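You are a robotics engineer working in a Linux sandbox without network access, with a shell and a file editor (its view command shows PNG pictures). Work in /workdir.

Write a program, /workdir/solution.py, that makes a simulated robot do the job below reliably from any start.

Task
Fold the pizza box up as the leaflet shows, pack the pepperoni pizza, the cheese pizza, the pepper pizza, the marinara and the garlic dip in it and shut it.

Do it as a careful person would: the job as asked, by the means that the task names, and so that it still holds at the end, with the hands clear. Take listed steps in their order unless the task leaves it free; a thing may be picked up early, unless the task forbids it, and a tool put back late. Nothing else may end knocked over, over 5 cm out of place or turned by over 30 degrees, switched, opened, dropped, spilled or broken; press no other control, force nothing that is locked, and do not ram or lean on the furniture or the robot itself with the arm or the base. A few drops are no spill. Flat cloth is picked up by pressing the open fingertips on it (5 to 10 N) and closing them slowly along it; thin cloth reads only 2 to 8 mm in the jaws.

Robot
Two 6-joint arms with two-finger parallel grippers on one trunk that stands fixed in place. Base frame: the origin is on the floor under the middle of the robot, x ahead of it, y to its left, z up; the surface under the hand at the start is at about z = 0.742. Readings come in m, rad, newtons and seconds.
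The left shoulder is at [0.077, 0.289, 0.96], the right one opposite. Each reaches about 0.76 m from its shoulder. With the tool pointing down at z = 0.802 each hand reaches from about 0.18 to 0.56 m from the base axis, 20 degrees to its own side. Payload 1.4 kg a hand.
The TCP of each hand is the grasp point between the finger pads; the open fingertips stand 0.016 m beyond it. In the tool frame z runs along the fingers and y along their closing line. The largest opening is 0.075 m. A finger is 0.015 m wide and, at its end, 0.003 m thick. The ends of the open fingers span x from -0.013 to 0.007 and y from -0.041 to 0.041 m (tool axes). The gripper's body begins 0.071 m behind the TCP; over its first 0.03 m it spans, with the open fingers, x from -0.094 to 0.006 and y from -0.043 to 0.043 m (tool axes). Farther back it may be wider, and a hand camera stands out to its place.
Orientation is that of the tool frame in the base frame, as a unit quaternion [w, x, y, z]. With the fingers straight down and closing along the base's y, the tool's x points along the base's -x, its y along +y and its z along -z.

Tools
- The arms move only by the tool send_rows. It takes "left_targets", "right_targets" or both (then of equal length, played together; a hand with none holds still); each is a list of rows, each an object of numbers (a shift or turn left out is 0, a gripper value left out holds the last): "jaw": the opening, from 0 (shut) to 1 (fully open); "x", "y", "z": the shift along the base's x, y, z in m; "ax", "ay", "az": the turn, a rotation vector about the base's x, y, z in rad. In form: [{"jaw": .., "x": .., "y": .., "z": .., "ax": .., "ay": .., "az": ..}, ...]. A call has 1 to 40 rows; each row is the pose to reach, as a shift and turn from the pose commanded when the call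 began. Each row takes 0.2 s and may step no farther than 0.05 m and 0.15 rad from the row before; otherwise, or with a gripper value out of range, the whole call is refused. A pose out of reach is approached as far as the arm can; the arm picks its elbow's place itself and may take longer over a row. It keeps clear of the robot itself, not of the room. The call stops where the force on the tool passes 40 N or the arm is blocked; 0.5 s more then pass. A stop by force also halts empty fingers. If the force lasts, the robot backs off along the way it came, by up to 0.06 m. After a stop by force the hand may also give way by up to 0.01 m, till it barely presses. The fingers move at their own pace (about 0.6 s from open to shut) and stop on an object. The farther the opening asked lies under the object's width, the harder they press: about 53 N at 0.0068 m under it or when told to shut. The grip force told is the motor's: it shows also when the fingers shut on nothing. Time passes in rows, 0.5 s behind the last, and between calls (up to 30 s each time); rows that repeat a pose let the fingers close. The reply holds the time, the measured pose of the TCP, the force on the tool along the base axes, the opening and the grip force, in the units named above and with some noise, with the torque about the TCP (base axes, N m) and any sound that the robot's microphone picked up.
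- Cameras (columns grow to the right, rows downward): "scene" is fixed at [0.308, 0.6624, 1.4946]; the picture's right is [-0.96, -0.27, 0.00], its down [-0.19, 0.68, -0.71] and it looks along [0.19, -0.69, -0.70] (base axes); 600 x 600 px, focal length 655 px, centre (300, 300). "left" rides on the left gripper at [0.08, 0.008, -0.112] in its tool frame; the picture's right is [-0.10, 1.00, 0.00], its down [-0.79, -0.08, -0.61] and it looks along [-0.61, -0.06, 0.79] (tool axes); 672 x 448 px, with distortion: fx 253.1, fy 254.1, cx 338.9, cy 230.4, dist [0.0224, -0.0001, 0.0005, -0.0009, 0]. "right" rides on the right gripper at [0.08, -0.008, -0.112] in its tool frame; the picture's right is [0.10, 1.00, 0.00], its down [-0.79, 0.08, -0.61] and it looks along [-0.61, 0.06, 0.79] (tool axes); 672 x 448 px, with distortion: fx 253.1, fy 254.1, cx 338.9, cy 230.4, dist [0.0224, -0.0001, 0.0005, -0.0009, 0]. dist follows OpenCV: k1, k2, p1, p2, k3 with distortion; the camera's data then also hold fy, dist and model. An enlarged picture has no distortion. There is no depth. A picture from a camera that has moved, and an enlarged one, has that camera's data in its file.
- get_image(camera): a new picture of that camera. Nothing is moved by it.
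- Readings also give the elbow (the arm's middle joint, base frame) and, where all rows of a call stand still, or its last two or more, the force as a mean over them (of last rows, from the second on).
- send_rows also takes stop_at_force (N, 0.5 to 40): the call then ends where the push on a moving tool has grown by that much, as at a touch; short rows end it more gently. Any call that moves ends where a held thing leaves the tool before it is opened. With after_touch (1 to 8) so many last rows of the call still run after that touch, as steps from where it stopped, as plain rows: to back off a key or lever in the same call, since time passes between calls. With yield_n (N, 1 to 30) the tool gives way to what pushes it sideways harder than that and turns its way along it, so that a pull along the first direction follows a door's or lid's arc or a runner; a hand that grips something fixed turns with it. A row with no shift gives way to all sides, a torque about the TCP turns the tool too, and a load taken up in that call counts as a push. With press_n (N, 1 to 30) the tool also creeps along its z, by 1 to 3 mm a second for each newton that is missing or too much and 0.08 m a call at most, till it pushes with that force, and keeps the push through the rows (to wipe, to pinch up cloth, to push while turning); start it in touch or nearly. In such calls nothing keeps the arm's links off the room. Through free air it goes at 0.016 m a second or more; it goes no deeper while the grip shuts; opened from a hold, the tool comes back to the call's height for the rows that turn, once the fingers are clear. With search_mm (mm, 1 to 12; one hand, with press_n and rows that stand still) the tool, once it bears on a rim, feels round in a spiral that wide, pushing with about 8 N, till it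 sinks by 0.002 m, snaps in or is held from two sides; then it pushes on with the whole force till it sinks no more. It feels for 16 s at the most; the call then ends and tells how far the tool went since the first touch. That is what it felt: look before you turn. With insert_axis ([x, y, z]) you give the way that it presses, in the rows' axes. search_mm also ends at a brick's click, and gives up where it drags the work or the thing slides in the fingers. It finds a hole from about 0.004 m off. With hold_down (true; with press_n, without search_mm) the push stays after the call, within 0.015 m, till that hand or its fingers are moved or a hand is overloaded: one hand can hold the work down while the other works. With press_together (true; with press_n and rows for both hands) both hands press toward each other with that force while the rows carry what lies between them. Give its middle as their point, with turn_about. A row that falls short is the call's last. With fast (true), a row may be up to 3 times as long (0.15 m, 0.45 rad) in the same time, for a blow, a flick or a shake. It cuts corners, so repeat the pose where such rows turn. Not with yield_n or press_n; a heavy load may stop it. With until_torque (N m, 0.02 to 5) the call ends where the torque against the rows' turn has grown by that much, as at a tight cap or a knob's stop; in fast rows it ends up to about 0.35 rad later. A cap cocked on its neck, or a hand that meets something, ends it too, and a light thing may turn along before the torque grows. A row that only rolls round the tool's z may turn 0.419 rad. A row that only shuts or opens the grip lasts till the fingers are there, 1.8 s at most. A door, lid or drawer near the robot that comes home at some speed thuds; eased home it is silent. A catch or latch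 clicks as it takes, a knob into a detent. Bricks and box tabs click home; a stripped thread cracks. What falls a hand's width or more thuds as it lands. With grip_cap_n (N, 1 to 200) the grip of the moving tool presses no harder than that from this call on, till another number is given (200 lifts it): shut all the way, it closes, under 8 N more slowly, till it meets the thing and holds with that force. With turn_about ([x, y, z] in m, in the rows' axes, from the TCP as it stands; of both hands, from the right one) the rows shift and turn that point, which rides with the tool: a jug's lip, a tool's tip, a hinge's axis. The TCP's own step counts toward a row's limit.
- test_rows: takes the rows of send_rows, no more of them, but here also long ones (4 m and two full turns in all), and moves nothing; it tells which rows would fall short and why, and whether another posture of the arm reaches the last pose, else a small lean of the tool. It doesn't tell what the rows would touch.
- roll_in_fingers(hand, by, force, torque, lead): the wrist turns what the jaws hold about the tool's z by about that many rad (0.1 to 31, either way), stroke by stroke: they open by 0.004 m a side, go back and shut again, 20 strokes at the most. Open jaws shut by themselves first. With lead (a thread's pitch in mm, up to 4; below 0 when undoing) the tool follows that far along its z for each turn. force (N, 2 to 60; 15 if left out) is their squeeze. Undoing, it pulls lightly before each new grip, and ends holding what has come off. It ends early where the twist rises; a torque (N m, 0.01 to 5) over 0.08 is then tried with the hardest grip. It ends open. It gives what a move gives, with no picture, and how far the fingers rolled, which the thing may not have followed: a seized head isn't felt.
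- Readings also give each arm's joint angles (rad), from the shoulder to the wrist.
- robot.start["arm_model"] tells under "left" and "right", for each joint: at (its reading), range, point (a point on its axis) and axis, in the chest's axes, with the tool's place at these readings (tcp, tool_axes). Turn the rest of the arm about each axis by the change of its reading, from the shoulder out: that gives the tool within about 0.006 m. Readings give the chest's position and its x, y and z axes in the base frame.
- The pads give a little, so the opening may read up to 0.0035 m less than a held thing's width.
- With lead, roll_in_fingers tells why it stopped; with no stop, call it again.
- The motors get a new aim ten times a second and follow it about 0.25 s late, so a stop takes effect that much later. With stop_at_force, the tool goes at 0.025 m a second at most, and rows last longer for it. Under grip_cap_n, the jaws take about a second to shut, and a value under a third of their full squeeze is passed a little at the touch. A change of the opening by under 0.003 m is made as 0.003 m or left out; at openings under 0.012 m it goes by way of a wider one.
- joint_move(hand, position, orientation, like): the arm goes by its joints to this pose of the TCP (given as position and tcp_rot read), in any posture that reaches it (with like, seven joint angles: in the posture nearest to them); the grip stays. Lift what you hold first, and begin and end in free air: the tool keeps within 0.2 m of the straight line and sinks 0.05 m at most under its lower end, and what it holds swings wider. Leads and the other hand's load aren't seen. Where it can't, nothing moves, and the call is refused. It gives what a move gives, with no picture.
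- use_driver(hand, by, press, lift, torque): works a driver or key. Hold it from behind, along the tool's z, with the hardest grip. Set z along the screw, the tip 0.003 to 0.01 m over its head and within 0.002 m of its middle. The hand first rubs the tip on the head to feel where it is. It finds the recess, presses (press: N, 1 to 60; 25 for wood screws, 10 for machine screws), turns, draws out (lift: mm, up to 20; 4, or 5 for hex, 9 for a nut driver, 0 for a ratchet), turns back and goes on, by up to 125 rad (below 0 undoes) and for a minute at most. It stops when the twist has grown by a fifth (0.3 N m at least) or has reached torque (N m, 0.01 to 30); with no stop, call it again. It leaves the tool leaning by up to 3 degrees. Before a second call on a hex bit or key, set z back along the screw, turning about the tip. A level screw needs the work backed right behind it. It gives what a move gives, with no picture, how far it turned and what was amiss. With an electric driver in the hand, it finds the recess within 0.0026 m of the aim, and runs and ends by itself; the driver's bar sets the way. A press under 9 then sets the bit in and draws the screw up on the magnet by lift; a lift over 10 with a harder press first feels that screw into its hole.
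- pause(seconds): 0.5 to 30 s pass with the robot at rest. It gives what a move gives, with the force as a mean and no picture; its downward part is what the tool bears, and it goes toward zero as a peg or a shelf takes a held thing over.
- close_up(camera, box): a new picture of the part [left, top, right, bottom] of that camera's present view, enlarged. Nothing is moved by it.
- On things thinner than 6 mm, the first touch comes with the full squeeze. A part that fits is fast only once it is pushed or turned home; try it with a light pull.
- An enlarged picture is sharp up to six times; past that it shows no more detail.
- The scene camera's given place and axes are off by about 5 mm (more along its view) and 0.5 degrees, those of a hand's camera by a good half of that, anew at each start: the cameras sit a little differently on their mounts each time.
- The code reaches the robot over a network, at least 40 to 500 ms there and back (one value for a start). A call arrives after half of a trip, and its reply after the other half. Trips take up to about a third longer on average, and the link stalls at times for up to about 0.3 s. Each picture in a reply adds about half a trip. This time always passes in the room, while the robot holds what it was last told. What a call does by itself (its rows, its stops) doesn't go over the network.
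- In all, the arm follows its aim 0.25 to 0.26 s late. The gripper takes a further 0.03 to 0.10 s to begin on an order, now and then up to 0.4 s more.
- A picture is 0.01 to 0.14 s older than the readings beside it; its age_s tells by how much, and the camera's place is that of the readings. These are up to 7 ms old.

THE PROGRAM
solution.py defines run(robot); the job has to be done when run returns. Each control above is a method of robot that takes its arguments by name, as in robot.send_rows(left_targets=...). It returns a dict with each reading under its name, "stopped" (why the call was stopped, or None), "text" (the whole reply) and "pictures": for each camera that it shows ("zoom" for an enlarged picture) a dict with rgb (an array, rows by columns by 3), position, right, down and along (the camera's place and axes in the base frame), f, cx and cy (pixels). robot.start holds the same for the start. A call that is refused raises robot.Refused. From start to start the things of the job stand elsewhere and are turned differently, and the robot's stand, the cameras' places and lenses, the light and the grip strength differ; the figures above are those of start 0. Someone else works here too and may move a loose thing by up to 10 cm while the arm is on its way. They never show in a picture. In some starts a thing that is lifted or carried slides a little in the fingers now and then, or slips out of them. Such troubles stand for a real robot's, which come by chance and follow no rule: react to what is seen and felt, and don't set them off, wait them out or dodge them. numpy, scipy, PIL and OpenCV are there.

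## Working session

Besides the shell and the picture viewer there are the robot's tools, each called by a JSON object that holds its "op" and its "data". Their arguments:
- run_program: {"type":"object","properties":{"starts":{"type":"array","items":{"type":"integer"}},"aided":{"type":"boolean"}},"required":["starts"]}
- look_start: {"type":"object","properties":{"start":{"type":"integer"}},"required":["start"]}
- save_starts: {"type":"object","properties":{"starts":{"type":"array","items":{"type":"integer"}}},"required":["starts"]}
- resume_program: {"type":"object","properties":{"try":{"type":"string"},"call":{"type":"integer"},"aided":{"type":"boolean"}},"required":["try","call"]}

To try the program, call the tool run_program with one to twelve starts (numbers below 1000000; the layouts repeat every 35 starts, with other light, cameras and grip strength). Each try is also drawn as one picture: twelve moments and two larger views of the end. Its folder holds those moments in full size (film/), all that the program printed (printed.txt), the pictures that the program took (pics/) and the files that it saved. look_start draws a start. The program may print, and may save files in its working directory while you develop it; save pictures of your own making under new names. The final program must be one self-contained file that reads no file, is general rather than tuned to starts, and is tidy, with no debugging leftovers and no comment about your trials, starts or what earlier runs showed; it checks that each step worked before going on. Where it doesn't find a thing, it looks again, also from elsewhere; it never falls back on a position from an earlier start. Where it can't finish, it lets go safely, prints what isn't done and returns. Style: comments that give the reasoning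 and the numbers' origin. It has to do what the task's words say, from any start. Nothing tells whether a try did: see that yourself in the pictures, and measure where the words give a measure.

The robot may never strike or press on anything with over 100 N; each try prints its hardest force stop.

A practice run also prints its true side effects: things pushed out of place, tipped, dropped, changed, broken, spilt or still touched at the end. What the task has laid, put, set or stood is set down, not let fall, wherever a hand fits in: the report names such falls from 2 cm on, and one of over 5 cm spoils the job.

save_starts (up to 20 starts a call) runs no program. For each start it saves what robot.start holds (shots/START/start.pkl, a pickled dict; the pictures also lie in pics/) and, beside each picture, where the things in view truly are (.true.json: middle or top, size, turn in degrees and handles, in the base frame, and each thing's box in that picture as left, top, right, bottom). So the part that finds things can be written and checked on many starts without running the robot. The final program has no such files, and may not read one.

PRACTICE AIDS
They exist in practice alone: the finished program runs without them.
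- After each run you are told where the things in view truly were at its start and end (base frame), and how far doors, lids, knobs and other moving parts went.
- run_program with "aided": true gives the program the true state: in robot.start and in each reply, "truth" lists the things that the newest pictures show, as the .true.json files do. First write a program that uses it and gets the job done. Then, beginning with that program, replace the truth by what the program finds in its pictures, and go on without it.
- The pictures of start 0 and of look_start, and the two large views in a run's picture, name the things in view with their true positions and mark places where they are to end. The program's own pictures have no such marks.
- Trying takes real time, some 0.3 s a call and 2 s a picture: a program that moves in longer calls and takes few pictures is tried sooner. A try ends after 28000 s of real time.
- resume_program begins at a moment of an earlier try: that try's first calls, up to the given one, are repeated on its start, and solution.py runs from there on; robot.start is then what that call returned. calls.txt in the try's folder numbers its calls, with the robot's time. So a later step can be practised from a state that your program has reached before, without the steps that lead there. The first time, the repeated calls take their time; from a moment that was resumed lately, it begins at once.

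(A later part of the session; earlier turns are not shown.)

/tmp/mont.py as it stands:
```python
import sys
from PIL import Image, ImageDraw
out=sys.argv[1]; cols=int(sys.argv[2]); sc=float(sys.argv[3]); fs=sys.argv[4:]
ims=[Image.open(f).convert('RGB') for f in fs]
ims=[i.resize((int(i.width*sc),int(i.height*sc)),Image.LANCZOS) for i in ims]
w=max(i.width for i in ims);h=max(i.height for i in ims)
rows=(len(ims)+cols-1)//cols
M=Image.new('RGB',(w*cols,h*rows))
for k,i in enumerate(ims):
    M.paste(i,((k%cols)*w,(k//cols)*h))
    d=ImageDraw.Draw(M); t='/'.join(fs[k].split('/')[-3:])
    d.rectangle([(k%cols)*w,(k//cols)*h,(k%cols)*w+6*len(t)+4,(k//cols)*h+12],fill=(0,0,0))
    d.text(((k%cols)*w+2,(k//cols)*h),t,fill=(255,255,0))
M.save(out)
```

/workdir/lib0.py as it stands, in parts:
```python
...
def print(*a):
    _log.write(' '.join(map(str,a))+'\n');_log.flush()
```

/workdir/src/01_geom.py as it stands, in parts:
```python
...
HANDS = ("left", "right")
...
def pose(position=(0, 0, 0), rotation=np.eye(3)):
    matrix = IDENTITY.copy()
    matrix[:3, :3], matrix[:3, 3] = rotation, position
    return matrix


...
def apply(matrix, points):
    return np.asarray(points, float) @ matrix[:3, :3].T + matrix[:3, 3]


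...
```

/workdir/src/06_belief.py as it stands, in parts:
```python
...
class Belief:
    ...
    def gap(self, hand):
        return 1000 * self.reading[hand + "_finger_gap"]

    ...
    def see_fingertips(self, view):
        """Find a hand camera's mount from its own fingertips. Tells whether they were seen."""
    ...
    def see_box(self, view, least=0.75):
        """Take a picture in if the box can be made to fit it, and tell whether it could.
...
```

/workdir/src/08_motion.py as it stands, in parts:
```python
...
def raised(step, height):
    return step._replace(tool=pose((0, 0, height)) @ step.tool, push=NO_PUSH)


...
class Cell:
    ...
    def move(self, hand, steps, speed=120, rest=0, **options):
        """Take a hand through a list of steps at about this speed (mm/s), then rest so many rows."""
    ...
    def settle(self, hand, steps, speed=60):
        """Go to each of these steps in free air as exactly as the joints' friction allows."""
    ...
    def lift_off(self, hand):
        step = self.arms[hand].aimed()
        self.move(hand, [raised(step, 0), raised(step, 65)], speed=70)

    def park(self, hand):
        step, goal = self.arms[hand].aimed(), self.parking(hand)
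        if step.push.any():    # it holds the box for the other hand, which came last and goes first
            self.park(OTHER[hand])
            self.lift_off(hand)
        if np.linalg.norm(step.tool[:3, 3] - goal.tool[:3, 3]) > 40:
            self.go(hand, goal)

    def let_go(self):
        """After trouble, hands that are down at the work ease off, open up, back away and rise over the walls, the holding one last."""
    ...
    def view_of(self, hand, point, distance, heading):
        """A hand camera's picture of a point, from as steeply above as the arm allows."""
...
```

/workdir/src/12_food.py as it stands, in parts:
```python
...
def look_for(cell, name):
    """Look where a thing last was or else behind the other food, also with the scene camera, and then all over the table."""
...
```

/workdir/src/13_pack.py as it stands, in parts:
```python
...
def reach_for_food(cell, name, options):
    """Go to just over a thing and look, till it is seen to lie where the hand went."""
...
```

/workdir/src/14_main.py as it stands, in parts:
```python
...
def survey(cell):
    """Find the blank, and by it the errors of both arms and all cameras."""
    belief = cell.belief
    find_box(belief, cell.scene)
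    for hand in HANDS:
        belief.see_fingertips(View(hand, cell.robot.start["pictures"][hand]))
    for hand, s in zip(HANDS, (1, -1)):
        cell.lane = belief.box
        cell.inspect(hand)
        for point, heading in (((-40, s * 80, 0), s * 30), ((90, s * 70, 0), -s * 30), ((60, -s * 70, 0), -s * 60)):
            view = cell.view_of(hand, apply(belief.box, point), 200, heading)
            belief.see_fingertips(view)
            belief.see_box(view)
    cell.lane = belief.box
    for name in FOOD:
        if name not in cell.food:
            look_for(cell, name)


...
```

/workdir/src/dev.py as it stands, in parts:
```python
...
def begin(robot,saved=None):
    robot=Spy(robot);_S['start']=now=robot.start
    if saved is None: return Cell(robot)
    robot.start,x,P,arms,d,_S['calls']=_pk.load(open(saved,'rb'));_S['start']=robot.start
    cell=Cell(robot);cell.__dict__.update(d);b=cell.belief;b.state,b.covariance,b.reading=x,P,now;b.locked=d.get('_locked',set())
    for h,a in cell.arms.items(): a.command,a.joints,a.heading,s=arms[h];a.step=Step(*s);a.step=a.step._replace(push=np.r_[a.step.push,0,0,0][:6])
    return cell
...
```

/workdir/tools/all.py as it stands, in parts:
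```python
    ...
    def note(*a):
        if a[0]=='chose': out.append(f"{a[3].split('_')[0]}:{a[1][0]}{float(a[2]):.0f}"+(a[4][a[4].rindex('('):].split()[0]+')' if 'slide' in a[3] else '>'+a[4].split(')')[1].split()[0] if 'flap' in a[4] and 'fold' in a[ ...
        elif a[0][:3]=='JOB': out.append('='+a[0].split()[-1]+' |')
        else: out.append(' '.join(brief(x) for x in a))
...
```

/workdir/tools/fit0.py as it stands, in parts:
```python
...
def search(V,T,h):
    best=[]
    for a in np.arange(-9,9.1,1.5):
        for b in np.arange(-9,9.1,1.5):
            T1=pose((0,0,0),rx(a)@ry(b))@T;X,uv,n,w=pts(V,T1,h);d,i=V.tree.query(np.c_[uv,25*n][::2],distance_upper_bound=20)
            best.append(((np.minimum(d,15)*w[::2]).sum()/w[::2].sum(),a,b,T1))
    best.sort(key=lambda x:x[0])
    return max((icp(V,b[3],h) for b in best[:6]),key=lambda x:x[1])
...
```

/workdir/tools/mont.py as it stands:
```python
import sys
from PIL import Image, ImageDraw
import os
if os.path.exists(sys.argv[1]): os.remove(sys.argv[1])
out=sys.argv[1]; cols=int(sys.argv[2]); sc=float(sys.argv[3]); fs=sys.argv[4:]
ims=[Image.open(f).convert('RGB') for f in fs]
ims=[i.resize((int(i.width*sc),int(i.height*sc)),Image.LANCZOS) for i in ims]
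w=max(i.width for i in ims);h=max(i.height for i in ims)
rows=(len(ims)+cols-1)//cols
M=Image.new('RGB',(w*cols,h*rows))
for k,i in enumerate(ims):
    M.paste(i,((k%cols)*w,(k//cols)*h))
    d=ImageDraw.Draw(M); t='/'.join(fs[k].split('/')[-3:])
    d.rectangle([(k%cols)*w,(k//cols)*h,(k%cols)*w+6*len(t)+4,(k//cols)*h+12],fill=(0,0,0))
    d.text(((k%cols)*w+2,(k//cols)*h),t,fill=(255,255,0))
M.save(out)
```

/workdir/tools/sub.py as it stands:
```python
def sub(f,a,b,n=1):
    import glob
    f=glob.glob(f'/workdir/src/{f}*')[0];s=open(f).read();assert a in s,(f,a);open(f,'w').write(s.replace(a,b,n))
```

```bash
cd /workdir && for s in 70 71 41; do echo == $s; W=250 tools/lg 087_start$s 0 1 | head -24; done; echo == 40;  W=250 tools/lg 087_start40 9 10 | head -30
```

```text
== 70
chose right 0.0 prise_path (left 27 0 0 0 4) None
#39 lifted r tip [-0.1 106.6 10.6] err [-0.1 4.9 -5.9] rot [0.5 0.3 0.2] F [-0.1 5. 25.8] gap 49.3/0.2 T box=(312 -192 737 y-7 t0)
 TEXT stopped in row 3 (right hand): the force on the tool passed its limit at 40 N (the readings are from after the stop); the commanded pose is now the measured one
TROUBLE fold the left side up stopped in row 3 (right hand): the force on the tool passed its limit at 40 N (the readings are from after the stop); the commanded pose is now the measured one
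 look 044_right q=0.95 T box=(312 -197 737 y-6 t0)
JOB fold the left side up #0 -> 0
chose right 0.0 prise_path (left 27 0 0 0 3) None
#51 lifted r tip [-3.1 101.6 12. ] err [-3.1 -0.1 -4.5] rot [0.3 -1. -0.1] F [-0.6 5.7 21.1] gap 49.9/8.2 T L=34 box=(312 -198 737 y-6 t0)
 look 054_right q=0.97 E L=20(16) T L=16 box=(312 -200 737 y-6 t0)
chose right 0.0 prise_path (left 27 0 0 0 5) None
#66 lifted r tip [-1. 100.2 10.8] err [-1. -1.4 -5.7] rot [-1.2 -0.5 0.2] F [-0.2 5.9 22.3] gap 48.6/6.4 T L=50 box=(312 -201 737 y-7 t0)
 look 069_right q=0.95 E L=32(26) T L=26 box=(313 -202 737 y-7 t0)
 look 071_right q=0.95 E L=31(26) 
chose right 1.1 fold_path (left (0 50 0 0 20 51) 155 {lbe:-22 lfe:-22} None 0) None
#78 over r tip [1.3 67.4 21.1] err [1.3 2.8 8.6] rot [0.8 0.4 0.2] F [-0.6 0.7 8.3] gap 5.1/52.7 T L=144 lbe=-12 lfe=-12 box=(314 -203 737 y-7 t0)
#79 set r tip [2.7 65.1 18.1] err [2.7 0.5 5.5] rot [0.6 0.2 -0.4] F [0.3 0.7 3.1] gap 2.2/53.1 T L=154 lbe=-50 lfe=-50 box=(315 -202 738 y-8 t1)
 look 082_right q=0.95 E lfe=-22?(-27) T L=92 lbe=-27 lfe=-27 box=(312 -202 737 y-7 t0)
JOB fold the left side up #1 -> 91
== 71
chose right 0.0 prise_path (left 27 0 0 0 4) None
 TEXT stopped in row 10 (right hand): the force on the tool passed its limit at 40 N (the readings are from after the stop); the commanded pose is now the measured one
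TROUBLE fold the left side up stopped in row 10 (right hand): the force on the tool passed its limit at 40 N (the readings are from after the stop); the commanded pose is now the measured one
 look 035_right q=0.88/0.97L T L=14 box=(388 -151 733 y-3 t0)
JOB fold the left side up #0 -> 16
chose right 0.0 prise_path (left 27 0 0 0 3) None
#46 lifted r tip [-1.3 97.9 9.1] err [-1.3 -3.7 -7.4] rot [-1.8 -0.5 0.2] F [0.3 5.5 21.6] gap 50.2/7.2 T L=48 box=(388 -154 733 y-3 t0)
 look 049_right q=0.97 T L=24 box=(388 -155 733 y-3 t0)
chose right 1.1 fold_path (left (0 50 0 0 20 55) 155 {lbe:-22 lfe:-22} None 0) None
#62 over r tip [2.3 66.2 19.9] err [2.3 1.6 7.4] rot [1. 0.2 0.4] F [0.6 0.5 5. ] gap 5.5/34.8 T L=144 lbe=-15 lfe=-14 box=(392 -154 733 y-3 t0)
#63 set r tip [2.2 63.5 14.7] err [2.2 -1. 2.1] rot [0.2 0. 0. ] F [-0.1 -0.1 2.1] gap 2.4/31.7 T L=154 lbe=-51 lfe=-50
 look 066_right q=0.97 E lfe=-22?(-27) T L=92 lbe=-28 lfe=-27 box=(388 -153 733 y-4 t0)
JOB fold the left side up #1 -> 92
== 41
chose right 0.0 prise_path (left 27 0 0 0 4) None
#33 lifted r tip [-4.8 87.3 4. ] err [-4.8 -14.4 -12.5] rot [-3.9 -0.1 0.1] F [1.5 4.3 24.9] gap 48.7/0.1 T box=(375 -109 748 y-7 t0)
chose right 0.0 prise_path (left 27 0 0 0 3) None
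#45 lifted r tip [-7.8 94.3 5.1] err [-7.8 -7.4 -11.4] rot [-1.8 0.5 0.5] F [1.7 5.5 24.5] gap 49.1/7.3 T L=31 box=(374 -120 748 y-6 t0)
 look 048_right q=0.90 E L=37(15) T L=15 box=(375 -122 748 y-6 t0)
 look 050_right q=0.95 E L=49(15) 
chose right 0.1 fold_path (left (0 50 0 0 20 41) 155 {lbe:-22 lfe:-22} None 0) None
 look 052_right q=0.63/0.95L,lbe 
TROUBLE fold the left side up a path is out of the right arm's reach
JOB fold the left side up #0 -> 18
chose right 0.0 prise_path (left 27 0 0 0 3) None
#63 lifted r tip [-7.9 91.7 4.6] err [-7.9 -9.9 -11.9] rot [-2.6 0.8 0.7] F [2.2 5.4 24.5] gap 48.3/2.7 T L=47 box=(375 -134 748 y-5 t0)
 look 066_right q=0.94 E L=35(23) T L=23 box=(376 -134 748 y-5 t0)
 look 068_right q=0.96 E L=31(23) 
chose right 1.1 fold_path (left (0 50 0 0 20 51) 155 {lbe:-22 lfe:-22} None 0) None
#79 over r tip [11.2 68.2 18.9] err [11.2 3.6 6.3] rot [1.6 0.3 -0.6] F [0.3 -0.9 5.4] gap 5.6/35.5 T L=144 lbe=-14 lfe=-14 box=(384 -131 748 y-6 t0)
#80 set r tip [11.8 65.2 12.8] err [11.8 0.6 0.2] rot [1.1 0.2 -1. ] F [0.2 -0.5 2.1] gap 2.4/31.3 T L=155 lbe=-54 lfe=-54 box=(385 -130 748 y-6 t0)
 look 083_right q=0.95 E lfe=-22?(-30) T L=93 lbe=-30 lfe=-30 box=(383 -130 748 y-7 t0)
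JOB fold the left side up #1 -> 92
== 40
chose right 6.8 prise_path (lip 27 0 0 0 3) None
 look 466_right q=0.80 E dbox=[0.4 1.1 -2.3 0.1] T rf=93
 TEXT right hand out of reach, approached as far as the arm can: row 1 (row 1: joint 4 at its end (1 is at the shoulder); short by 0.006 m and 0.017 rad)
#475 lifted r tip [262. -7.9 0.4] err [-10.7 -7.9 -15.8] rot [-3.5 2. -0.1] F [2.4 -0.9 24.2] gap 48.1/0.1 T box=(265 -132 751 y16 t0)
 look 478_right q=0.87 E dbox=[-7.9 -3.3 -2.3 0. ] T box=(270 -129 751 y16 t0)
 look 480_right q=0.94 E top=82(87) 
chose left 0.2 slide_path (left (35 50 0 0 23 0) (252 -136 749)) None
 look 483_left q=0.91 E top=82(87) inner=97(93) T inner=93
#487 work [0. 0. 0.] l tip [27.3 90.3 25.9] err [-0. 1.8 -0.6] rot [0.4 0.1 -0. ] F [-0.7 1.5 -0.5] gap 1.9/56.2 T box=(261 -132 752 y14 t0)
 look 490_left q=0.91 E dbox=[-3.8 -1.2 -2.3 -0.2] T box=(261 -132 751 y14 t0)
chose right 6.1 prise_path (lip 27 0 0 0 2) None
 look 493_right q=0.79 E dbox=[-0.8 1. -2.3 0.5] 
#499 lifted r tip [264.1 -7.3 0.4] err [-8.6 -7.3 -15.7] rot [-2. 2.3 -0.6] F [4.7 1.6 21.3] gap 47.5/8.5 T lip=38 box=(261 -131 751 y14 t0)
 look 502_right q=0.86 E dbox=[-8.1 -3.3 -2.2 -0.2] T lip=17
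 look 504_right q=0.87 E top=82(86) inner=97(93) T top=86
chose left 0.2 slide_path (left (35 50 0 0 23 0) (242 -139 749)) None
 look 507_left q=0.91 E top=82(86) inner=97(93) 
#513 work [-1.3 -0.9 -0.3] l tip [28.2 90. 26. ] err [5.7 0.7 -0.5] rot [-0.2 -0.8 0.4] F [2.9 1.4 1.9] gap 1.9/55.8 T front=90 box=(259 -133 752 y14 t1)
 look 516_left q=0.90 E top=82(86) dbox=[-3.8 -2. -2.2 -0.3] T lbe=90 box=(260 -133 751 y14 t0)
chose right 23.6 prise_path (lip 27 -50 12 0 4) None
 look 519_right q=0.90 E dbox=[-0.2 2.2 -2.1 0.1] 
 TEXT stopped in row 3 (right hand): the force on the tool passed its limit at 40 N (the readings are from after the stop); the commanded pose is now the measured one
TROUBLE fold the lid's front flap stopped in row 3 (right hand): the force on the tool passed its limit at 40 N (the readings are from after the stop); the commanded pose is now the measured one
 look 523_right q=0.87 E top=82(86) dbox=[-5.3 -2.5 -2.1 0.1] T box=(259 -134 751 y13 t0)
JOB fold the lid's front flap #0 -> 13
chose right 1.5 prise_path (lip 27 0 0 0 2) None
 look 525_right q=0.82 E lip=13(17) 
#532 lifted r tip [261.6 -4.3 3.2] err [-11.1 -4.3 -12.9] rot [-1.8 2.4 0.6] F [6. 1.4 19.1] gap 48.1/7.9 T lip=61 box=(258 -134 751 y13 t0)
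 look 535_right q=0.86 E dbox=[-8.1 -3.8 -2.1 0.5] T lip=33 box=(258 -133 751 y13 t0)
 look 537_right q=0.86 E top=82(86) inner=97(93) 
```

```bash
cd /workdir && cat src/13_pack.py;  W=250 tools/lg 087_start45 13 14 | head -40; W=250 tools/lg 087_start51 12 13 | head -30
```

```text
# ---------------------------------------------------------------------------------------------
# Packing. The pizzas lie side by side against the back ears and the dips in front of them, which
# leaves a few millimetres along the walls for the lid's flaps.
# ---------------------------------------------------------------------------------------------

# Soft food dents from 7 N on. The jaws close slowly only when told to shut all the way under a
# cap, and they go in steps of 3 mm, which pass the cap by up to 3.5 N on a pizza.
PIZZA_GRIP, DIP_GRIP = 2.5, 4.0
CARRIED = 66.0     # the foot of a thing clears the walls at this height
# The way of each thing's foot into its place. It comes down where there is room and is then
# moved up to its neighbour, so that the arm's errors of 2 or 3 mm don't add up.
WAYS_IN = {"pepper pizza": [(14, -42, 6), (31, -54, 4)],
           "cheese pizza": [(14, 5, 6), (31, -7, 4)],
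           "pepperoni pizza": [(14, 51, 6), (31, 49, 4)],
           "marinara": [(-33, -40, 28), (-46, -40, 26), (-46, -40, 6), (-35, -40, 4)],
           "garlic dip": [(-33, 40, 28), (-46, 40, 26), (-46, 40, 6), (-35, 40, 4)]}


def food_hold(slant):
    """The tool's pose on a thing: the middle of the pads' lowest part over its middle, the tips 3 mm above its foot."""
    tool = pose((0, 0, 0), ry(-slant) @ DOWN) @ pose((4, 0, -6))
    return pose((0, 0, 3 - apply(tool, FINGER_POINTS)[:, 2].min())) @ tool


def breadth(name):
    return np.ptp(FOOD[name].corners[:, 1])


def put_path(belief, name, hold):
    """From over the box into a thing's place, and away."""
    way = WAYS_IN[name]
    steps = [Step(belief.box @ pose(point) @ hold, breadth(name) - 4, squeeze=True)
             for point in [(*way[0][:2], CARRIED), *way, (*way[-1][:2], -1)]]
    free = Step(steps[-1].tool, breadth(name) + 5)
    return steps[:1], steps[1:], [free, raised(free, CARRIED)]


def pack_path(cell, name, twist, slant, askew):
    """Take a thing into the box. Where the hand comes askew, the jaws turn it.

    In the box the fingers are meant to nudge the neighbours, so those steps are rated with narrower jaws.
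    """
    hold = food_hold(slant)
    held = Step(cell.food[name] @ pose((0, 0, 0), rz(twist + askew)) @ hold, breadth(name) - 4, squeeze=True)
    around = Step(held.tool, breadth(name) + (8 if name in cell.packed else 20 + abs(askew) / 3))
    over, down, leave = put_path(cell.belief, name, hold)
    lifted = raised(held, over[0].tool[2, 3] - held.tool[2, 3])
    carry = [blend(lifted, over[0], share)._replace(load=apply(inverse(hold), FOOD[name].corners)) for share in np.linspace(0, 1, 10)]
    return [raised(around, 60), raised(around, 26)], [around, held], carry, [step._replace(gap=20) for step in down + leave]


def pack_options(cell, name):
    turns = itertools.product((0, 180), (0, -12, 12)) if FOOD[name] is not DIP else itertools.product(range(0, 360, 20), [0])
    return [(abs(askew) / 2 + abs(slant - 15) / 8, partial(pack_path, cell, name, twist, slant, askew))
            for (twist, askew), slant in itertools.product(turns, (-8, 0, 8, 15, 25, 35))]


def rake_path(cell, name, twist, lean, heading, distance):
    """The flat of the shut fingers comes down behind a thing and draws it along."""
    frame = cell.food[name] @ pose((0, 0, 0), rz(twist))
    behind, drawn = (fingers_at(frame, (breadth(name) / 2 + 16 - way, -3 * sin(heading), 6), ry(-lean) @ rz(heading))
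                     for way in (0, distance))
    return [raised(behind, 60), raised(behind, 24)], [behind, drawn], [raised(blend(behind, drawn, 1 - 20 / distance), 8), raised(drawn, 60)]


def reach_for_food(cell, name, options):
    """Go to just over a thing and look, till it is seen to lie where the hand went."""
    for _ in range(5):
        place = cell.food[name]
        cost, hand, make, _ = cell.choose(options, (name, "base"))
        if make is None:
            raise Trouble(f"no arm can get at the {name}")
        note('chose',hand,f'{cost:.1f}',make.func.__name__,brief(make.args[2:]),None)    # DEV
        cell.park(OTHER[hand])
        cell.go(hand, make()[0][0])
        cell.settle(hand, make()[0][1:])
        if name not in note_food(cell, cell.picture(hand), place[:3, 3]):
            cell.lift_off(hand)
            look_for(cell, name)
        elif np.abs(apply(cell.food[name], FOOD[name].corners) - apply(place, FOOD[name].corners)).max() < 10:
            return hand, make
        else:
            cell.lift_off(hand)
    raise Trouble(f"the {name} doesn't stay in its place")


def holds(cell, hand, name):
    return -12 < cell.belief.gap(hand) - breadth(name) < 5


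def check_held(cell, hand, name):
    if not holds(cell, hand, name):
        raise Trouble(f"the {name} isn't in the {hand} hand")


def aim_at_box(cell, hand, name, hold):
    """From over the box, see where it stands, and follow it if it has been moved."""
    belief = cell.belief
    for _ in range(4):
        check_held(cell, hand, name)
        view, before = cell.picture(hand), belief["box"][:2]
        belief.box_may_slide(3)
        seen = belief.see_box(view, 0.6) or find_box(belief, view) or find_box(belief, cell.picture("scene"))
        if seen and np.linalg.norm(belief["box"][:2] - before) < 8:
            return
        cell.move(hand, [raised(put_path(belief, name, hold)[0][0], 0 if seen else 50)])
    raise Trouble("the box isn't to be found")


def draw_nearer(cell, name, farthest):
    """Bring a thing within this distance of an arm's foot. A leaning finger reaches 120 mm farther than the jaws."""
    distance = min(np.linalg.norm((cell.food[name][:3, 3] - arm.chain.points[0])[:2]) for arm in cell.arms.values())
    if distance > farthest:
        twists = (90, -90) if FOOD[name] is not DIP else range(0, 360, 30)
        options = [(lean / 8, partial(rake_path, cell, name, twist, lean, heading, distance - farthest + 50))
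                   for twist, lean, heading in itertools.product(twists, (22, 30, 38, 45), (90, -90))]
        hand, make = reach_for_food(cell, name, options)
        near, draw, leave = make()
        cell.settle(hand, near[1:])
        cell.move(hand, draw + leave, speed=40)
        cell.put_food(name, pose(draw[1].tool[:3, 3] - draw[0].tool[:3, 3]) @ cell.food[name])
        look_for(cell, name)


def pack(cell, name, attempt):
    belief, options = cell.belief, pack_options(cell, name)
    look_for(cell, name)
    draw_nearer(cell, name, 510 if attempt else 550)
    places = [in_lane(cell, x, yaw, left) for x in (370, 330, 410) for yaw, left in ((-20, 15), (0, 0), (-35, 25))]
    make_room(cell, places, partial(cell.choose, options, (name, "base")), 200)
    hand, make = reach_for_food(cell, name, options)
    near, (around, held), carry, _ = make()
    twist, hold = make.args[2], food_hold(make.args[3])
    cell.settle(hand, near[1:])
    cell.move(hand, [around], speed=50, rest=1)
    show(cell,hand,'around')    # DEV
    cell.move(hand, [held], rest=10, grip_cap_n=DIP_GRIP if FOOD[name] is DIP else PIZZA_GRIP)
    show(cell,hand,'held');snap(cell,cam=hand)    # DEV
    try:
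        check_held(cell, hand, name)
        cell.move(hand, carry, speed=80, rest=1)
        aim_at_box(cell, hand, name, hold)
        over, down, leave = put_path(belief, name, hold)
        cell.settle(hand, over)
        check_held(cell, hand, name)
        cell.move(hand, down, speed=40, rest=2)
    except Trouble:
        now = cell.arms[hand].aimed()
        if holds(cell, hand, name):    # take it back
            cell.move(hand, [raised(now, carry[0].tool[2, 3] - now.tool[2, 3]), carry[0], held], speed=80, rest=1)
        cell.move(hand, [cell.arms[hand].aimed()._replace(gap=max(around.gap, belief.gap(hand) + 4), squeeze=False)], rest=3)
        raise
    show(cell,hand,'down')    # DEV
    cell.move(hand, leave[:1], rest=4)
    cell.move(hand, leave[1:], speed=50)
    cell.put_food(name, down[-1].tool @ inverse(hold) @ pose((0, 0, 0), rz(-twist)))
    belief.box_may_slide(4)
    look_for(cell, name)


def room_round(cell, name):
    """The least room between a thing and the walls, less what the lid's flaps take."""
    if name not in cell.packed:
        return -np.inf
    x, y, z = apply(cell.packed[name], FOOD[name].corners).T
    return min(x.min() + 64, HALF_X + 2 - x.max(), 83 - np.abs(y).max(), 32 - z.max())
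 food 669l peppero1.07
chose left 2.8 rake_path (90 22 90 66) None
 food 673l peppero1.08
 look 677_left q=0.82 
 food 677l cheese0.89d(0 4 6) peppero1.10
chose left 1.2 pack_path (0 25 0) None
 food 680l garlic1.10 peppero1.04
#682 around l tip [65.3 274.7 14.5] err [0.1 -0.4 0.4] rot [-0.1 -0.2 -0.5] F [1.5 -0.4 0.5] gap 63.0/0.1 
#683 held l tip [64.3 273.8 13.4] err [-0.9 -1.4 -0.8] rot [-0.1 0. -0.5] F [-1.6 0.9 0.3] gap 39.6/3.1 
 snap 684 
 TEXT stopped in row 9 (left hand): the held thing left the tool; the commanded pose is now the measured one
TROUBLE pack the pepperoni pizza the pepperoni pizza isn't in the left hand
 look 691_left q=0.90 E dbox=[-0.7 -0.5 -1.6 0.3] 
JOB pack the pepperoni pizza #0 -> -inf
 food 693l peppero0.98
chose left 1.2 pack_path (0 25 0) None
 food 696l garlic1.11 peppero1.03
#699 around l tip [50.9 243.1 16.5] err [1.2 -1.6 1.7] rot [-0.1 -0.1 0.1] F [2.2 -0.7 -0.1] gap 63.0/0.0 
#700 held l tip [50. 243.3 15.5] err [0.4 -1.4 0.7] rot [-0.1 0. 0.3] F [-0.4 0.5 0.4] gap 39.2/1.8 
 snap 701 
 TEXT stopped in row 8 (left hand): the held thing left the tool; the commanded pose is now the measured one
TROUBLE pack the pepperoni pizza the pepperoni pizza isn't in the left hand
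JOB pack the pepperoni pizza #1 -> -inf
 look 710_left q=0.83 
 food 710l cheese0.99d(-3 12 11) pepper0.87d(1 3 4) peppero1.07
chose left 2.4 pack_path (0 25 0) None
 food 713l garlic1.11 peppero0.86
chose left 8.4 pack_path (0 25 12) None
 food 717l pepper0.89 peppero1.02
#719 around l tip [110. 261.3 16.7] err [-0.8 0.3 1. ] rot [-0.1 0. 0.3] F [0.8 -0.1 0.4] gap 65.9/0.1 
#720 held l tip [109.8 262.3 12.1] err [-1. 1.3 -3.6] rot [-0. -0.1 0.5] F [1.9 -1.1 2.1] gap 42.5/1.7 
 snap 721 
 TEXT stopped in row 3 (left hand): the held thing left the tool; the commanded pose is now the measured one
 look 724_left q=0.68/0.69lbe E top=82(86) inner=97(93) T box=(366 -163 748 y-18 t0)
 look 726_left q=0.74/0.74lbe E top=82(86) inner=97(93) dbox=[-3.3 -0.2 -1.5 -0.6] 
#728 down l tip [30.1 47.7 15.1] err [-0.6 -1.3 10.7] rot [-0.2 -0.3 -0.1] F [-1.8 0.8 2.8] gap 38.5/1.9 T lbe=86 box=(368 -164 748 y-19 t0)
 look 733_right q=0.87 E top=82(86) inner=97(93) 
 food 733r cheese1.00d(0 -0 4) garlic1.12 pepper1.12 peppero1.12@(31 46 2)y0
JOB pack the pepperoni pizza #2 -> 4
 food 634l cheese1.11d(7 -2 -0) peppero1.05d(7 -2 1)
chose left 1.2 pack_path (0 25 0) None
 food 641l cheese1.05d(8 -3 -0) garlic1.11d(11 2 1) peppero0.92d(7 -1 2)
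#646 around l tip [94.4 267.8 10.5] err [-1.9 -0.3 -3.5] rot [0. 0.1 -0.3] F [0.6 -0.6 0.6] gap 63.0/0.1 
#647 held l tip [95.2 268. 9.3] err [-1.1 -0. -4.7] rot [-0.1 -0.2 -0.5] F [-1. 0.5 0.2] gap 38.9/2.2 
 snap 648 
 TEXT stopped in row 8 (left hand): the held thing left the tool; the commanded pose is now the measured one
TROUBLE pack the cheese pizza the cheese pizza isn't in the left hand
 look 655_left q=0.94 E top=82(87) 
JOB pack the cheese pizza #0 -> -inf
 food 657l cheese0.99d(10 1 -1) peppero1.05d(7 2 1)
chose left 2.8 rake_path (90 22 -90 52) None
 food 661l cheese1.06d(8 -0 0) peppero1.06d(6 0 2)
 food 665l cheese1.11d(8 1 3) garlic1.12d(9 1 1) marinar1.02d(9 1 -1) peppero1.05d(8 2 1)
chose left 1.2 pack_path (0 25 0) None
 food 668l cheese1.02d(8 0 -1) garlic0.90d(10 5 2) marinar1.07d(9 2 -0) peppero0.99d(5 3 3)
#672 around l tip [47.3 225.9 16.1] err [2.4 -0.6 2.9] rot [-0.1 -0.5 0.2] F [0. -0.3 1.1] gap 63.0/0.0 
#673 held l tip [46.8 225.6 13.3] err [2. -1. 0.1] rot [-0.2 -0.4 0.2] F [-1.4 0.9 -0.1] gap 39.6/1.9 
 snap 674 
 look 676_left q=0.88 E top=82(87) inner=97(92) 
#681 down l tip [32.1 -7.6 9.1] err [1.4 -0.6 4.8] rot [-0.3 -1. 0.4] F [-1.5 1.4 1. ] gap 39.3/2.6 
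 look 686_right q=0.92 E top=82(87) inner=97(92) T box=(364 -96 736 y-19 t0)
 food 686r cheese1.12@(32 -7 2)y0 garlic1.12d(7 0 -2) marinar1.12d(7 -2 -1) pepper1.09@(28 -58 2)y0
JOB pack the cheese pizza #1 -> 4
```

```bash
cd /workdir && cat > tools/grips.py <<'EOF'
import sys,glob,re
for r in sorted(sum((glob.glob(f'runs/{a}_start*') for a in sys.argv[1:]),[])):
    try: L=open(r+'/log.txt').read().split('\n')
    except Exception: continue
    out='';on=False
    for l in L:
        if 'pack_path' in l: sl=l.split('(')[1].split()[1]
        if ' held ' in l and 'gap' in l:
            on=True;z=re.search(r'err \[(.*?)\]',l)[1].split()[2];out+=f" |s{sl} z{float(z):.0f} "+re.search(r'gap (\S+)',l)[1]
        if on and 'left the tool' in l: out+=' LEFT'+re.search(r'row (\d+)',l)[1]
        if on and ' down ' in l and 'err' in l: out+=' d%.0f'%float(re.search(r'err \[(.*?)\]',l)[1].split()[2])
        if 'JOB' in l: on=False
    if out and (len(sys.argv)<3 or 'LEFT' in out): print(r[5:].replace('_start','/'),out)
EOF
python3 tools/grips.py 087; echo; python3 tools/grips.py '07?' 080 081 082 083; cd runs; python3 ../tools/mont.py /tmp/m.png 3 0.8 087_start45/snap_684.jpg 087_start45/snap_701.jpg 087_start45/snap_721.jpg 087_start45/fit_724_left.jpg 087_start51/snap_648.jpg 087_start51/snap_674.jpg
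```

```text
087/37  |s15 z-3 36.9/4.4 d0 |s35 z-4 38.0/3.4 d7 |s35 z2 38.5/2.2 d9 |s8 z-3 43.8/6.2 d2 |s8 z-1 44.2/6.4 d3
087/38  |s15 z1 36.8/4.8 d5 |s15 z-2 38.6/2.7 d1 |s15 z2 38.6/2.7 d8 |s15 z-1 44.1/3.5 d2 |s8 z-1 44.4/2.9 d3
087/40  |s25 z-4 37.6/3.6 d1 |s35 z-4 37.6/4.0 d7 |s15 z-5 37.0/4.6 d1 |s8 z-3 43.7/6.9 d0 |s8 z-2 43.9/6.4 d2
087/41  |s35 z-2 38.6/2.4 d4 |s15 z-0 37.0/4.5 d4 |s15 z9 37.0/4.0 d12 |s15 z0 44.1/8.0 d2 |s15 z-1 44.2/7.3 d3
087/43  |s15 z-4 37.6/2.7 d0 |s25 z-3 37.0/3.4 d1 |s35 z-5 36.6/4.0 d1 |s0 z-2 43.6/6.6 d0 |s8 z-3 43.9/6.2 d2
087/45  |s25 z-4 40.3/2.1 d3 |s35 z-1 36.4/4.2 d4 |s25 z-1 39.6/3.1 LEFT9 |s25 z1 39.2/1.8 LEFT8 |s25 z-4 42.5/1.7 LEFT3 d11 |s15 z-3 43.9/6.9 d4 |s8 z-3 43.9/6.3 d-0
087/46  |s15 z-3 36.7/3.2 d0 |s8 z-2 38.5/2.5 d2 |s25 z-2 36.7/3.5 d4 |s15 z-2 44.4/2.8 d2 |s15 z1 44.1/6.6 d6
087/49  |s25 z6 36.5/3.7 d2 |s25 z0 36.0/4.6 d7 |s35 z4 38.5/1.7 d9 |s15 z-1 44.3/7.5 d3 |s15 z1 44.5/3.5 d6
087/51  |s25 z-1 37.3/3.6 d5 |s25 z-5 38.9/2.2 LEFT8 |s25 z0 39.6/1.9 d5 |s15 z-3 38.6/2.5 d3 |s15 z-3 43.9/6.0 d0 |s8 z4 44.2/6.9 d8
087/70  |s15 z4 38.9/1.9 d5 |s35 z5 37.0/4.6 d9 |s25 z3 39.4/2.3 d8 |s15 z-2 43.8/6.5 d-0 |s15 z2 44.2/6.0 d7
087/71  |s25 z-0 38.5/2.2 d3 |s35 z0 37.0/4.6 d8 |s35 z-4 39.4/2.1 d7 |s15 z-3 44.0/3.8 d0 |s8 z4 44.2/3.4 d7
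Traceback (most recent call last):
  File "/workdir/tools/grips.py", line 9, in <module>
    on=True;z=re.search(r'err \[(.*?)\]',l)[1].split()[2];out+=f" |s{sl} z{float(z):.0f} "+re.search(r'gap (\S+)',l)[1]
                                                                     ^^
NameError: name 'sl' is not defined. Did you mean: 'l'?
```

View /tmp/m.png

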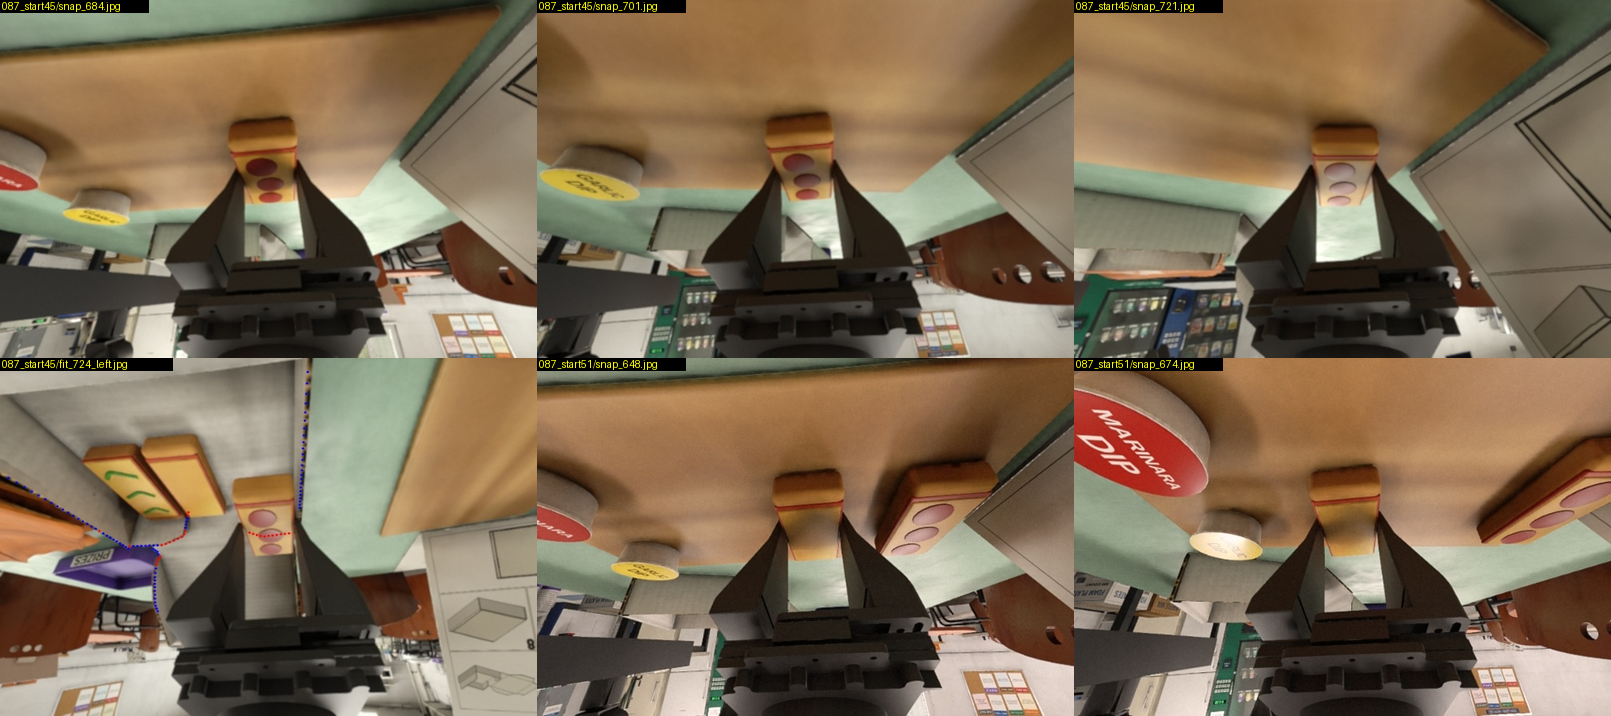

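```bash
cd /workdir && sed -i "s/out='';on=False/out='';on=False;sl='?'/" tools/grips.py; python3 tools/grips.py '06?' '07?' 080 081 082 083 | cut -c1-260; echo; python3 tools/grips.py 083 | cut -c1-200; sed -n '684,688p' runs/087_start45/calls.txt | cut -c1-200; ls -d runs/*_start{10,16,45,51,80,86} 2>/dev/null | tr '\n' ' '
```

```text
077/3  |s25 z-1 37.7/3.6 LEFT16 LEFT2 LEFT2 LEFT2 LEFT7 LEFT2 LEFT3 LEFT2 d3 |s15 z-0 36.9/4.2 d4 |s15 z2 37.7/3.2 d3 |s15 z-0 44.2/7.8 d2 |s8 z-1 44.2/6.8 d3
077/6  |s25 z0 37.8/2.7 LEFT4 d6 |s15 z-1 36.5/4.0 d3 |s15 z-1 36.8/3.5 d1 |s15 z-2 44.2/7.0 d1 |s15 z-2 44.2/6.8 d3
083/42  |s35 z1 37.8/2.0 d4 |s25 z-1 37.8/2.1 LEFT13 d1 |s25 z-2 37.6/3.2 d3 |s15 z-2 43.9/5.8 d5 |s8 z-1 44.3/6.8 d4

083/35  |s15 z-5 38.1/2.9 d0 |s35 z-0 37.1/0.9 |s15 z8 36.7/1.5 |s15 z4 36.7/1.5 d2 |s25 z-1 36.7/4.7 d9 |s15 z-3 43.7/5.8 d-0 |s8 z-2 44.1/6.2 d2
083/36  |s25 z-0 36.0/4.7 d2 |s35 z-0 37.7/2.7 d4 |s35 z-3 36.2/4.4 d2 |s15 z-1 44.2/7.2 d5 |s15 z0 44.2/7.7 d5
083/39  |s25 z-2 37.8/2.4 d0 |s25 z-3 37.8/2.1 d2 |s35 z-4 37.8/2.7 d5 |s15 z0 44.1/4.3 d5 |s8 z-2 44.1/6.3 d2
083/42  |s35 z1 37.8/2.0 d4 |s25 z-1 37.8/2.1 LEFT13 d1 |s25 z-2 37.6/3.2 d3 |s15 z-2 43.9/5.8 d5 |s8 z-1 44.3/6.8 d4
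083/44  |s15 z0 36.1/6.6 d2 |s15 z-1 37.2/4.5 d3 |s15 z-0 36.7/5.3 d2 |s15 z-0 44.2/7.1 d4 |s15 z-3 44.0/6.8 d2
083/47  |s8 z0 36.0/4.9 d4 |s8 z1 37.7/2.5 d6 |s25 z2 37.7/2.6 d6 |s15 z-2 43.9/6.6 d2 |s8 z-1 44.1/7.1 d3
083/48  |s25 z-3 37.7/3.0 d7 |s15 z5 37.0/3.8 d9 |s15 z-2 37.1/3.0 d3 |s15 z-1 44.1/6.9 d1 |s15 z-2 44.2/9.3 d3
083/50  |s35 z2 36.0/4.2 d4 |s35 z2 37.7/0.8 |s35 z2 36.0/2.2 d1 |s35 z-1 36.7/3.3 d5 |s15 z-4 43.5/6.3 d-0 |s15 z3 43.9/5.8 d9
083/51  |s25 z3 38.0/3.1 d9 |s25 z-4 38.0/3.1 d2 |s15 z-3 37.3/3.9 d2 |s15 z-2 43.9/6.3 d1 |s15 z-1 44.4/3.4 d4
083/52  |s15 z-4 37.8/2.8 d-1 |s35 z-0 36.7/3.9 d4 |s25 z2 36.7/2.9 d5 |s8 z-2 44.1/5.8 d2 |s15 z-2 44.4/2.7 d2
083/53  |s15 z3 37.8/3.4 d4 |s35 z-2 37.0/4.5 d11 |s15 z3 38.1/2.3 d8 |s15 z-2 43.8/6.4 d1 |s15 z-2 44.0/5.4 d2
083/54  |s15 z-0 37.6/3.3 d3 |s8 z-0 36.3/4.6 d4 |s8 z-1 36.7/3.9 d2 |s15 z-0 44.1/5.6 d2 |s15 z-0 44.1/6.8 d4
684 2457.9 s get_image
685 2460.9 s send_rows
686 2464.5 s send_rows
687 2466.4 s send_rows
688 2468.5 s send_rows
runs/004_start10 runs/005_start10 runs/006_start10 runs/007_start10 runs/008_start10 runs/009_start10 runs/010_start10 runs/011_start10 runs/012_start10 runs/013_start10 runs/014_start10 runs/015_start10 runs/016_start10 runs/017_start10 runs/018_start10 runs/019_start10 runs/020_start10 runs/021_start10 runs/022_start10 runs/023_start10 runs/024_start10 runs/025_start10 runs/026_start10 runs/027_start10 runs/028_start10 runs/029_start10 runs/030_start10 runs/031_start10 runs/032_start10 runs/033_start10 runs/034_start10 runs/035_start10 runs/036_start10 runs/037_start10 runs/038_start10 runs/039_start10 runs/040_start10 runs/041_start10 runs/042_start10 runs/043_start10 runs/044_start10 runs/045_start10 runs/046_start10 runs/047_start10 runs/048_start10 runs/049_start10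 runs/050_start10 runs/051_start10 runs/052_start10 runs/053_start10 runs/054_start10 runs/055_start10 runs/056_start10 runs/057_start10 runs/058_start10 runs/059_start10 runs/060_start10 runs/061_start10 runs/062_start10 runs/063_start10 runs/064_start10 runs/065_start10 runs/066_start10 runs/067_start10 runs/068_start10 runs/069_start10 runs/070_start10 runs/071_start10 runs/074_start16 runs/075_start10 runs/077_start10 runs/083_start51 runs/087_start45 runs/087_start51 
```

```bash
cd /workdir; ls -d runs/08[456]*; sed -n '/^F={.rough/,$p' runs/086_start*/solution.py | sed -n '22,70p' | cut -c1-260
```

```text
runs/084_start35
runs/084_start50
runs/085_start36
runs/085_start47
runs/085_start50
runs/086_start36
runs/086_start47
runs/086_start50
runs/086_start54
    cell=begin(robot);survey(cell)
    for name,p in (("pepper pizza","fast"),("cheese pizza","shut1.5"),("pepperoni pizza","shut3")):
        try:
            look_for(cell,name)
            options=[(abs(s-25),partial(pack_path,cell,name,t,s,0)) for t in (0,180) for s in (15,25,35,45)]
            options=[(d,partial(lambda m,*a:m()[:2],m,0,m.args[2:])) for d,m in options]
            hand,make=reach_for_food(cell,name,options)
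        except Trouble as e:
            note('no',e);continue
        near,(around,held)=make()
        cell.settle(hand,near[1:]);cell.move(hand,[around],speed=50,rest=1);show(cell,hand,'around')
        out=[];rec=[]
        for _ in range(60):
            def jaw(gs,cap,tell=True):
                r=cell.robot._r.send_rows(**{hand+'_targets':[{'jaw':g/75} for g in gs]},grip_cap_n=cap);cell.belief.reading=r
                if tell: out.append('%.1f/%.1f%s'%(r[hand+'_finger_gap']*1000,r[hand+'_finger_force'],'S' if r['stopped'] else ''));rec.append((r[hand+'_finger_gap']*1000,r[hand+'_finger_force']))
            if p=='shut3': jaw([0]*9,3)
            if p=='shut1.5': jaw([0]*12,1.5)
            if p=='fast': jaw([38.3]*3,200)
            jaw([62]*3,200,0)
            if len(rec)>3 and all(f<1.15*(40.2-g)-1.3 for g,f in rec[-4:]): break
        g=np.array(rec)
        note(p,len(rec),'gap',np.percentile(g[:,0],[0,10,50,90,100]),'S',sum('S' in o for o in out),*out[-7:]);print(p,*out)
        cell.lift_off(hand)
    for h in HANDS: cell.park(h)
import cmath
import contextlib
import heapq
import itertools
import math
import re
from collections import namedtuple
from functools import lru_cache, partial

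import cv2
import numpy as np
from scipy.ndimage import gaussian_filter1d, map_coordinates
from scipy.spatial import ConvexHull, cKDTree
from scipy.spatial.transform import Rotation

# Lengths are in millimetres and angles in degrees throughout, except for joint angles and
# rotation vectors (rad). Poses are 4 x 4 matrices. Only the calls to the robot use metres.

HANDS = ("left", "right")
IDENTITY = np.eye(4)


def turn(vector):
    """The matrix of a rotation vector."""
```

```bash
cd /workdir && cat > exp.py <<'EOF'
@guarded
def run(robot):
    cell=begin(robot);survey(cell)
    for name,(c1,c2) in (("pepper pizza",(2.5,4.5)),("cheese pizza",(2.5,2.5)),("pepperoni pizza",(3.7,3.7))):
        n=0
        while n<18:
            try:
                look_for(cell,name)
                options=[(abs(s-25),partial(pack_path,cell,name,t,s,0)) for t in (0,180) for s in (15,25,35,45)]
                options=[(d,partial(lambda m,*a:m()[:2],m,0,m.args[2:])) for d,m in options]
                hand,make=reach_for_food(cell,name,options)
                near,(around,held)=make()
                cell.settle(hand,near[1:]);cell.move(hand,[around],speed=50,rest=1)
                while n<18:
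                    n+=1;out=[]
                    def g(): r=cell.belief.reading;out.append('%.1f/%.1f'%(r[hand+'_finger_gap']*1000,r[hand+'_finger_force']))
                    cell.move(hand,[held],rest=10,grip_cap_n=c1);g()
                    up=raised(held,60);side=up._replace(tool=pose((-10,-50,0))@up.tool)
                    cell.move(hand,[up,side,up],speed=80,grip_cap_n=c2);g()
                    if cell.belief.gap(hand)<25:
                        note('CYC',c1,c2,*out,'DROP');cell.move(hand,[raised(around,60)],rest=3);break
                    cell.move(hand,[held],speed=80,rest=1);g()
                    cell.move(hand,[around],rest=3)
                    note('CYC',c1,c2,*out)
                else: cell.lift_off(hand)
            except Trouble as e:
                note('no',e);cell.let_go();break
    for h in HANDS: cell.park(h)
EOF
python3 - <<'EOF'
exec(open('tools/sub.py').read())
sub('14',"""            view = cell.view_of(hand, apply(belief.box, point), 200, heading)
            belief.see_fingertips(view)
            belief.see_box(view)
""","""            with contextlib.suppress(Trouble):    # the far side may be out of this hand's reach
                view = cell.view_of(hand, apply(belief.box, point), 200, heading)
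                belief.see_fingertips(view)
                belief.see_box(view)
""")
EOF
./mk
```

```text
(no output)
```

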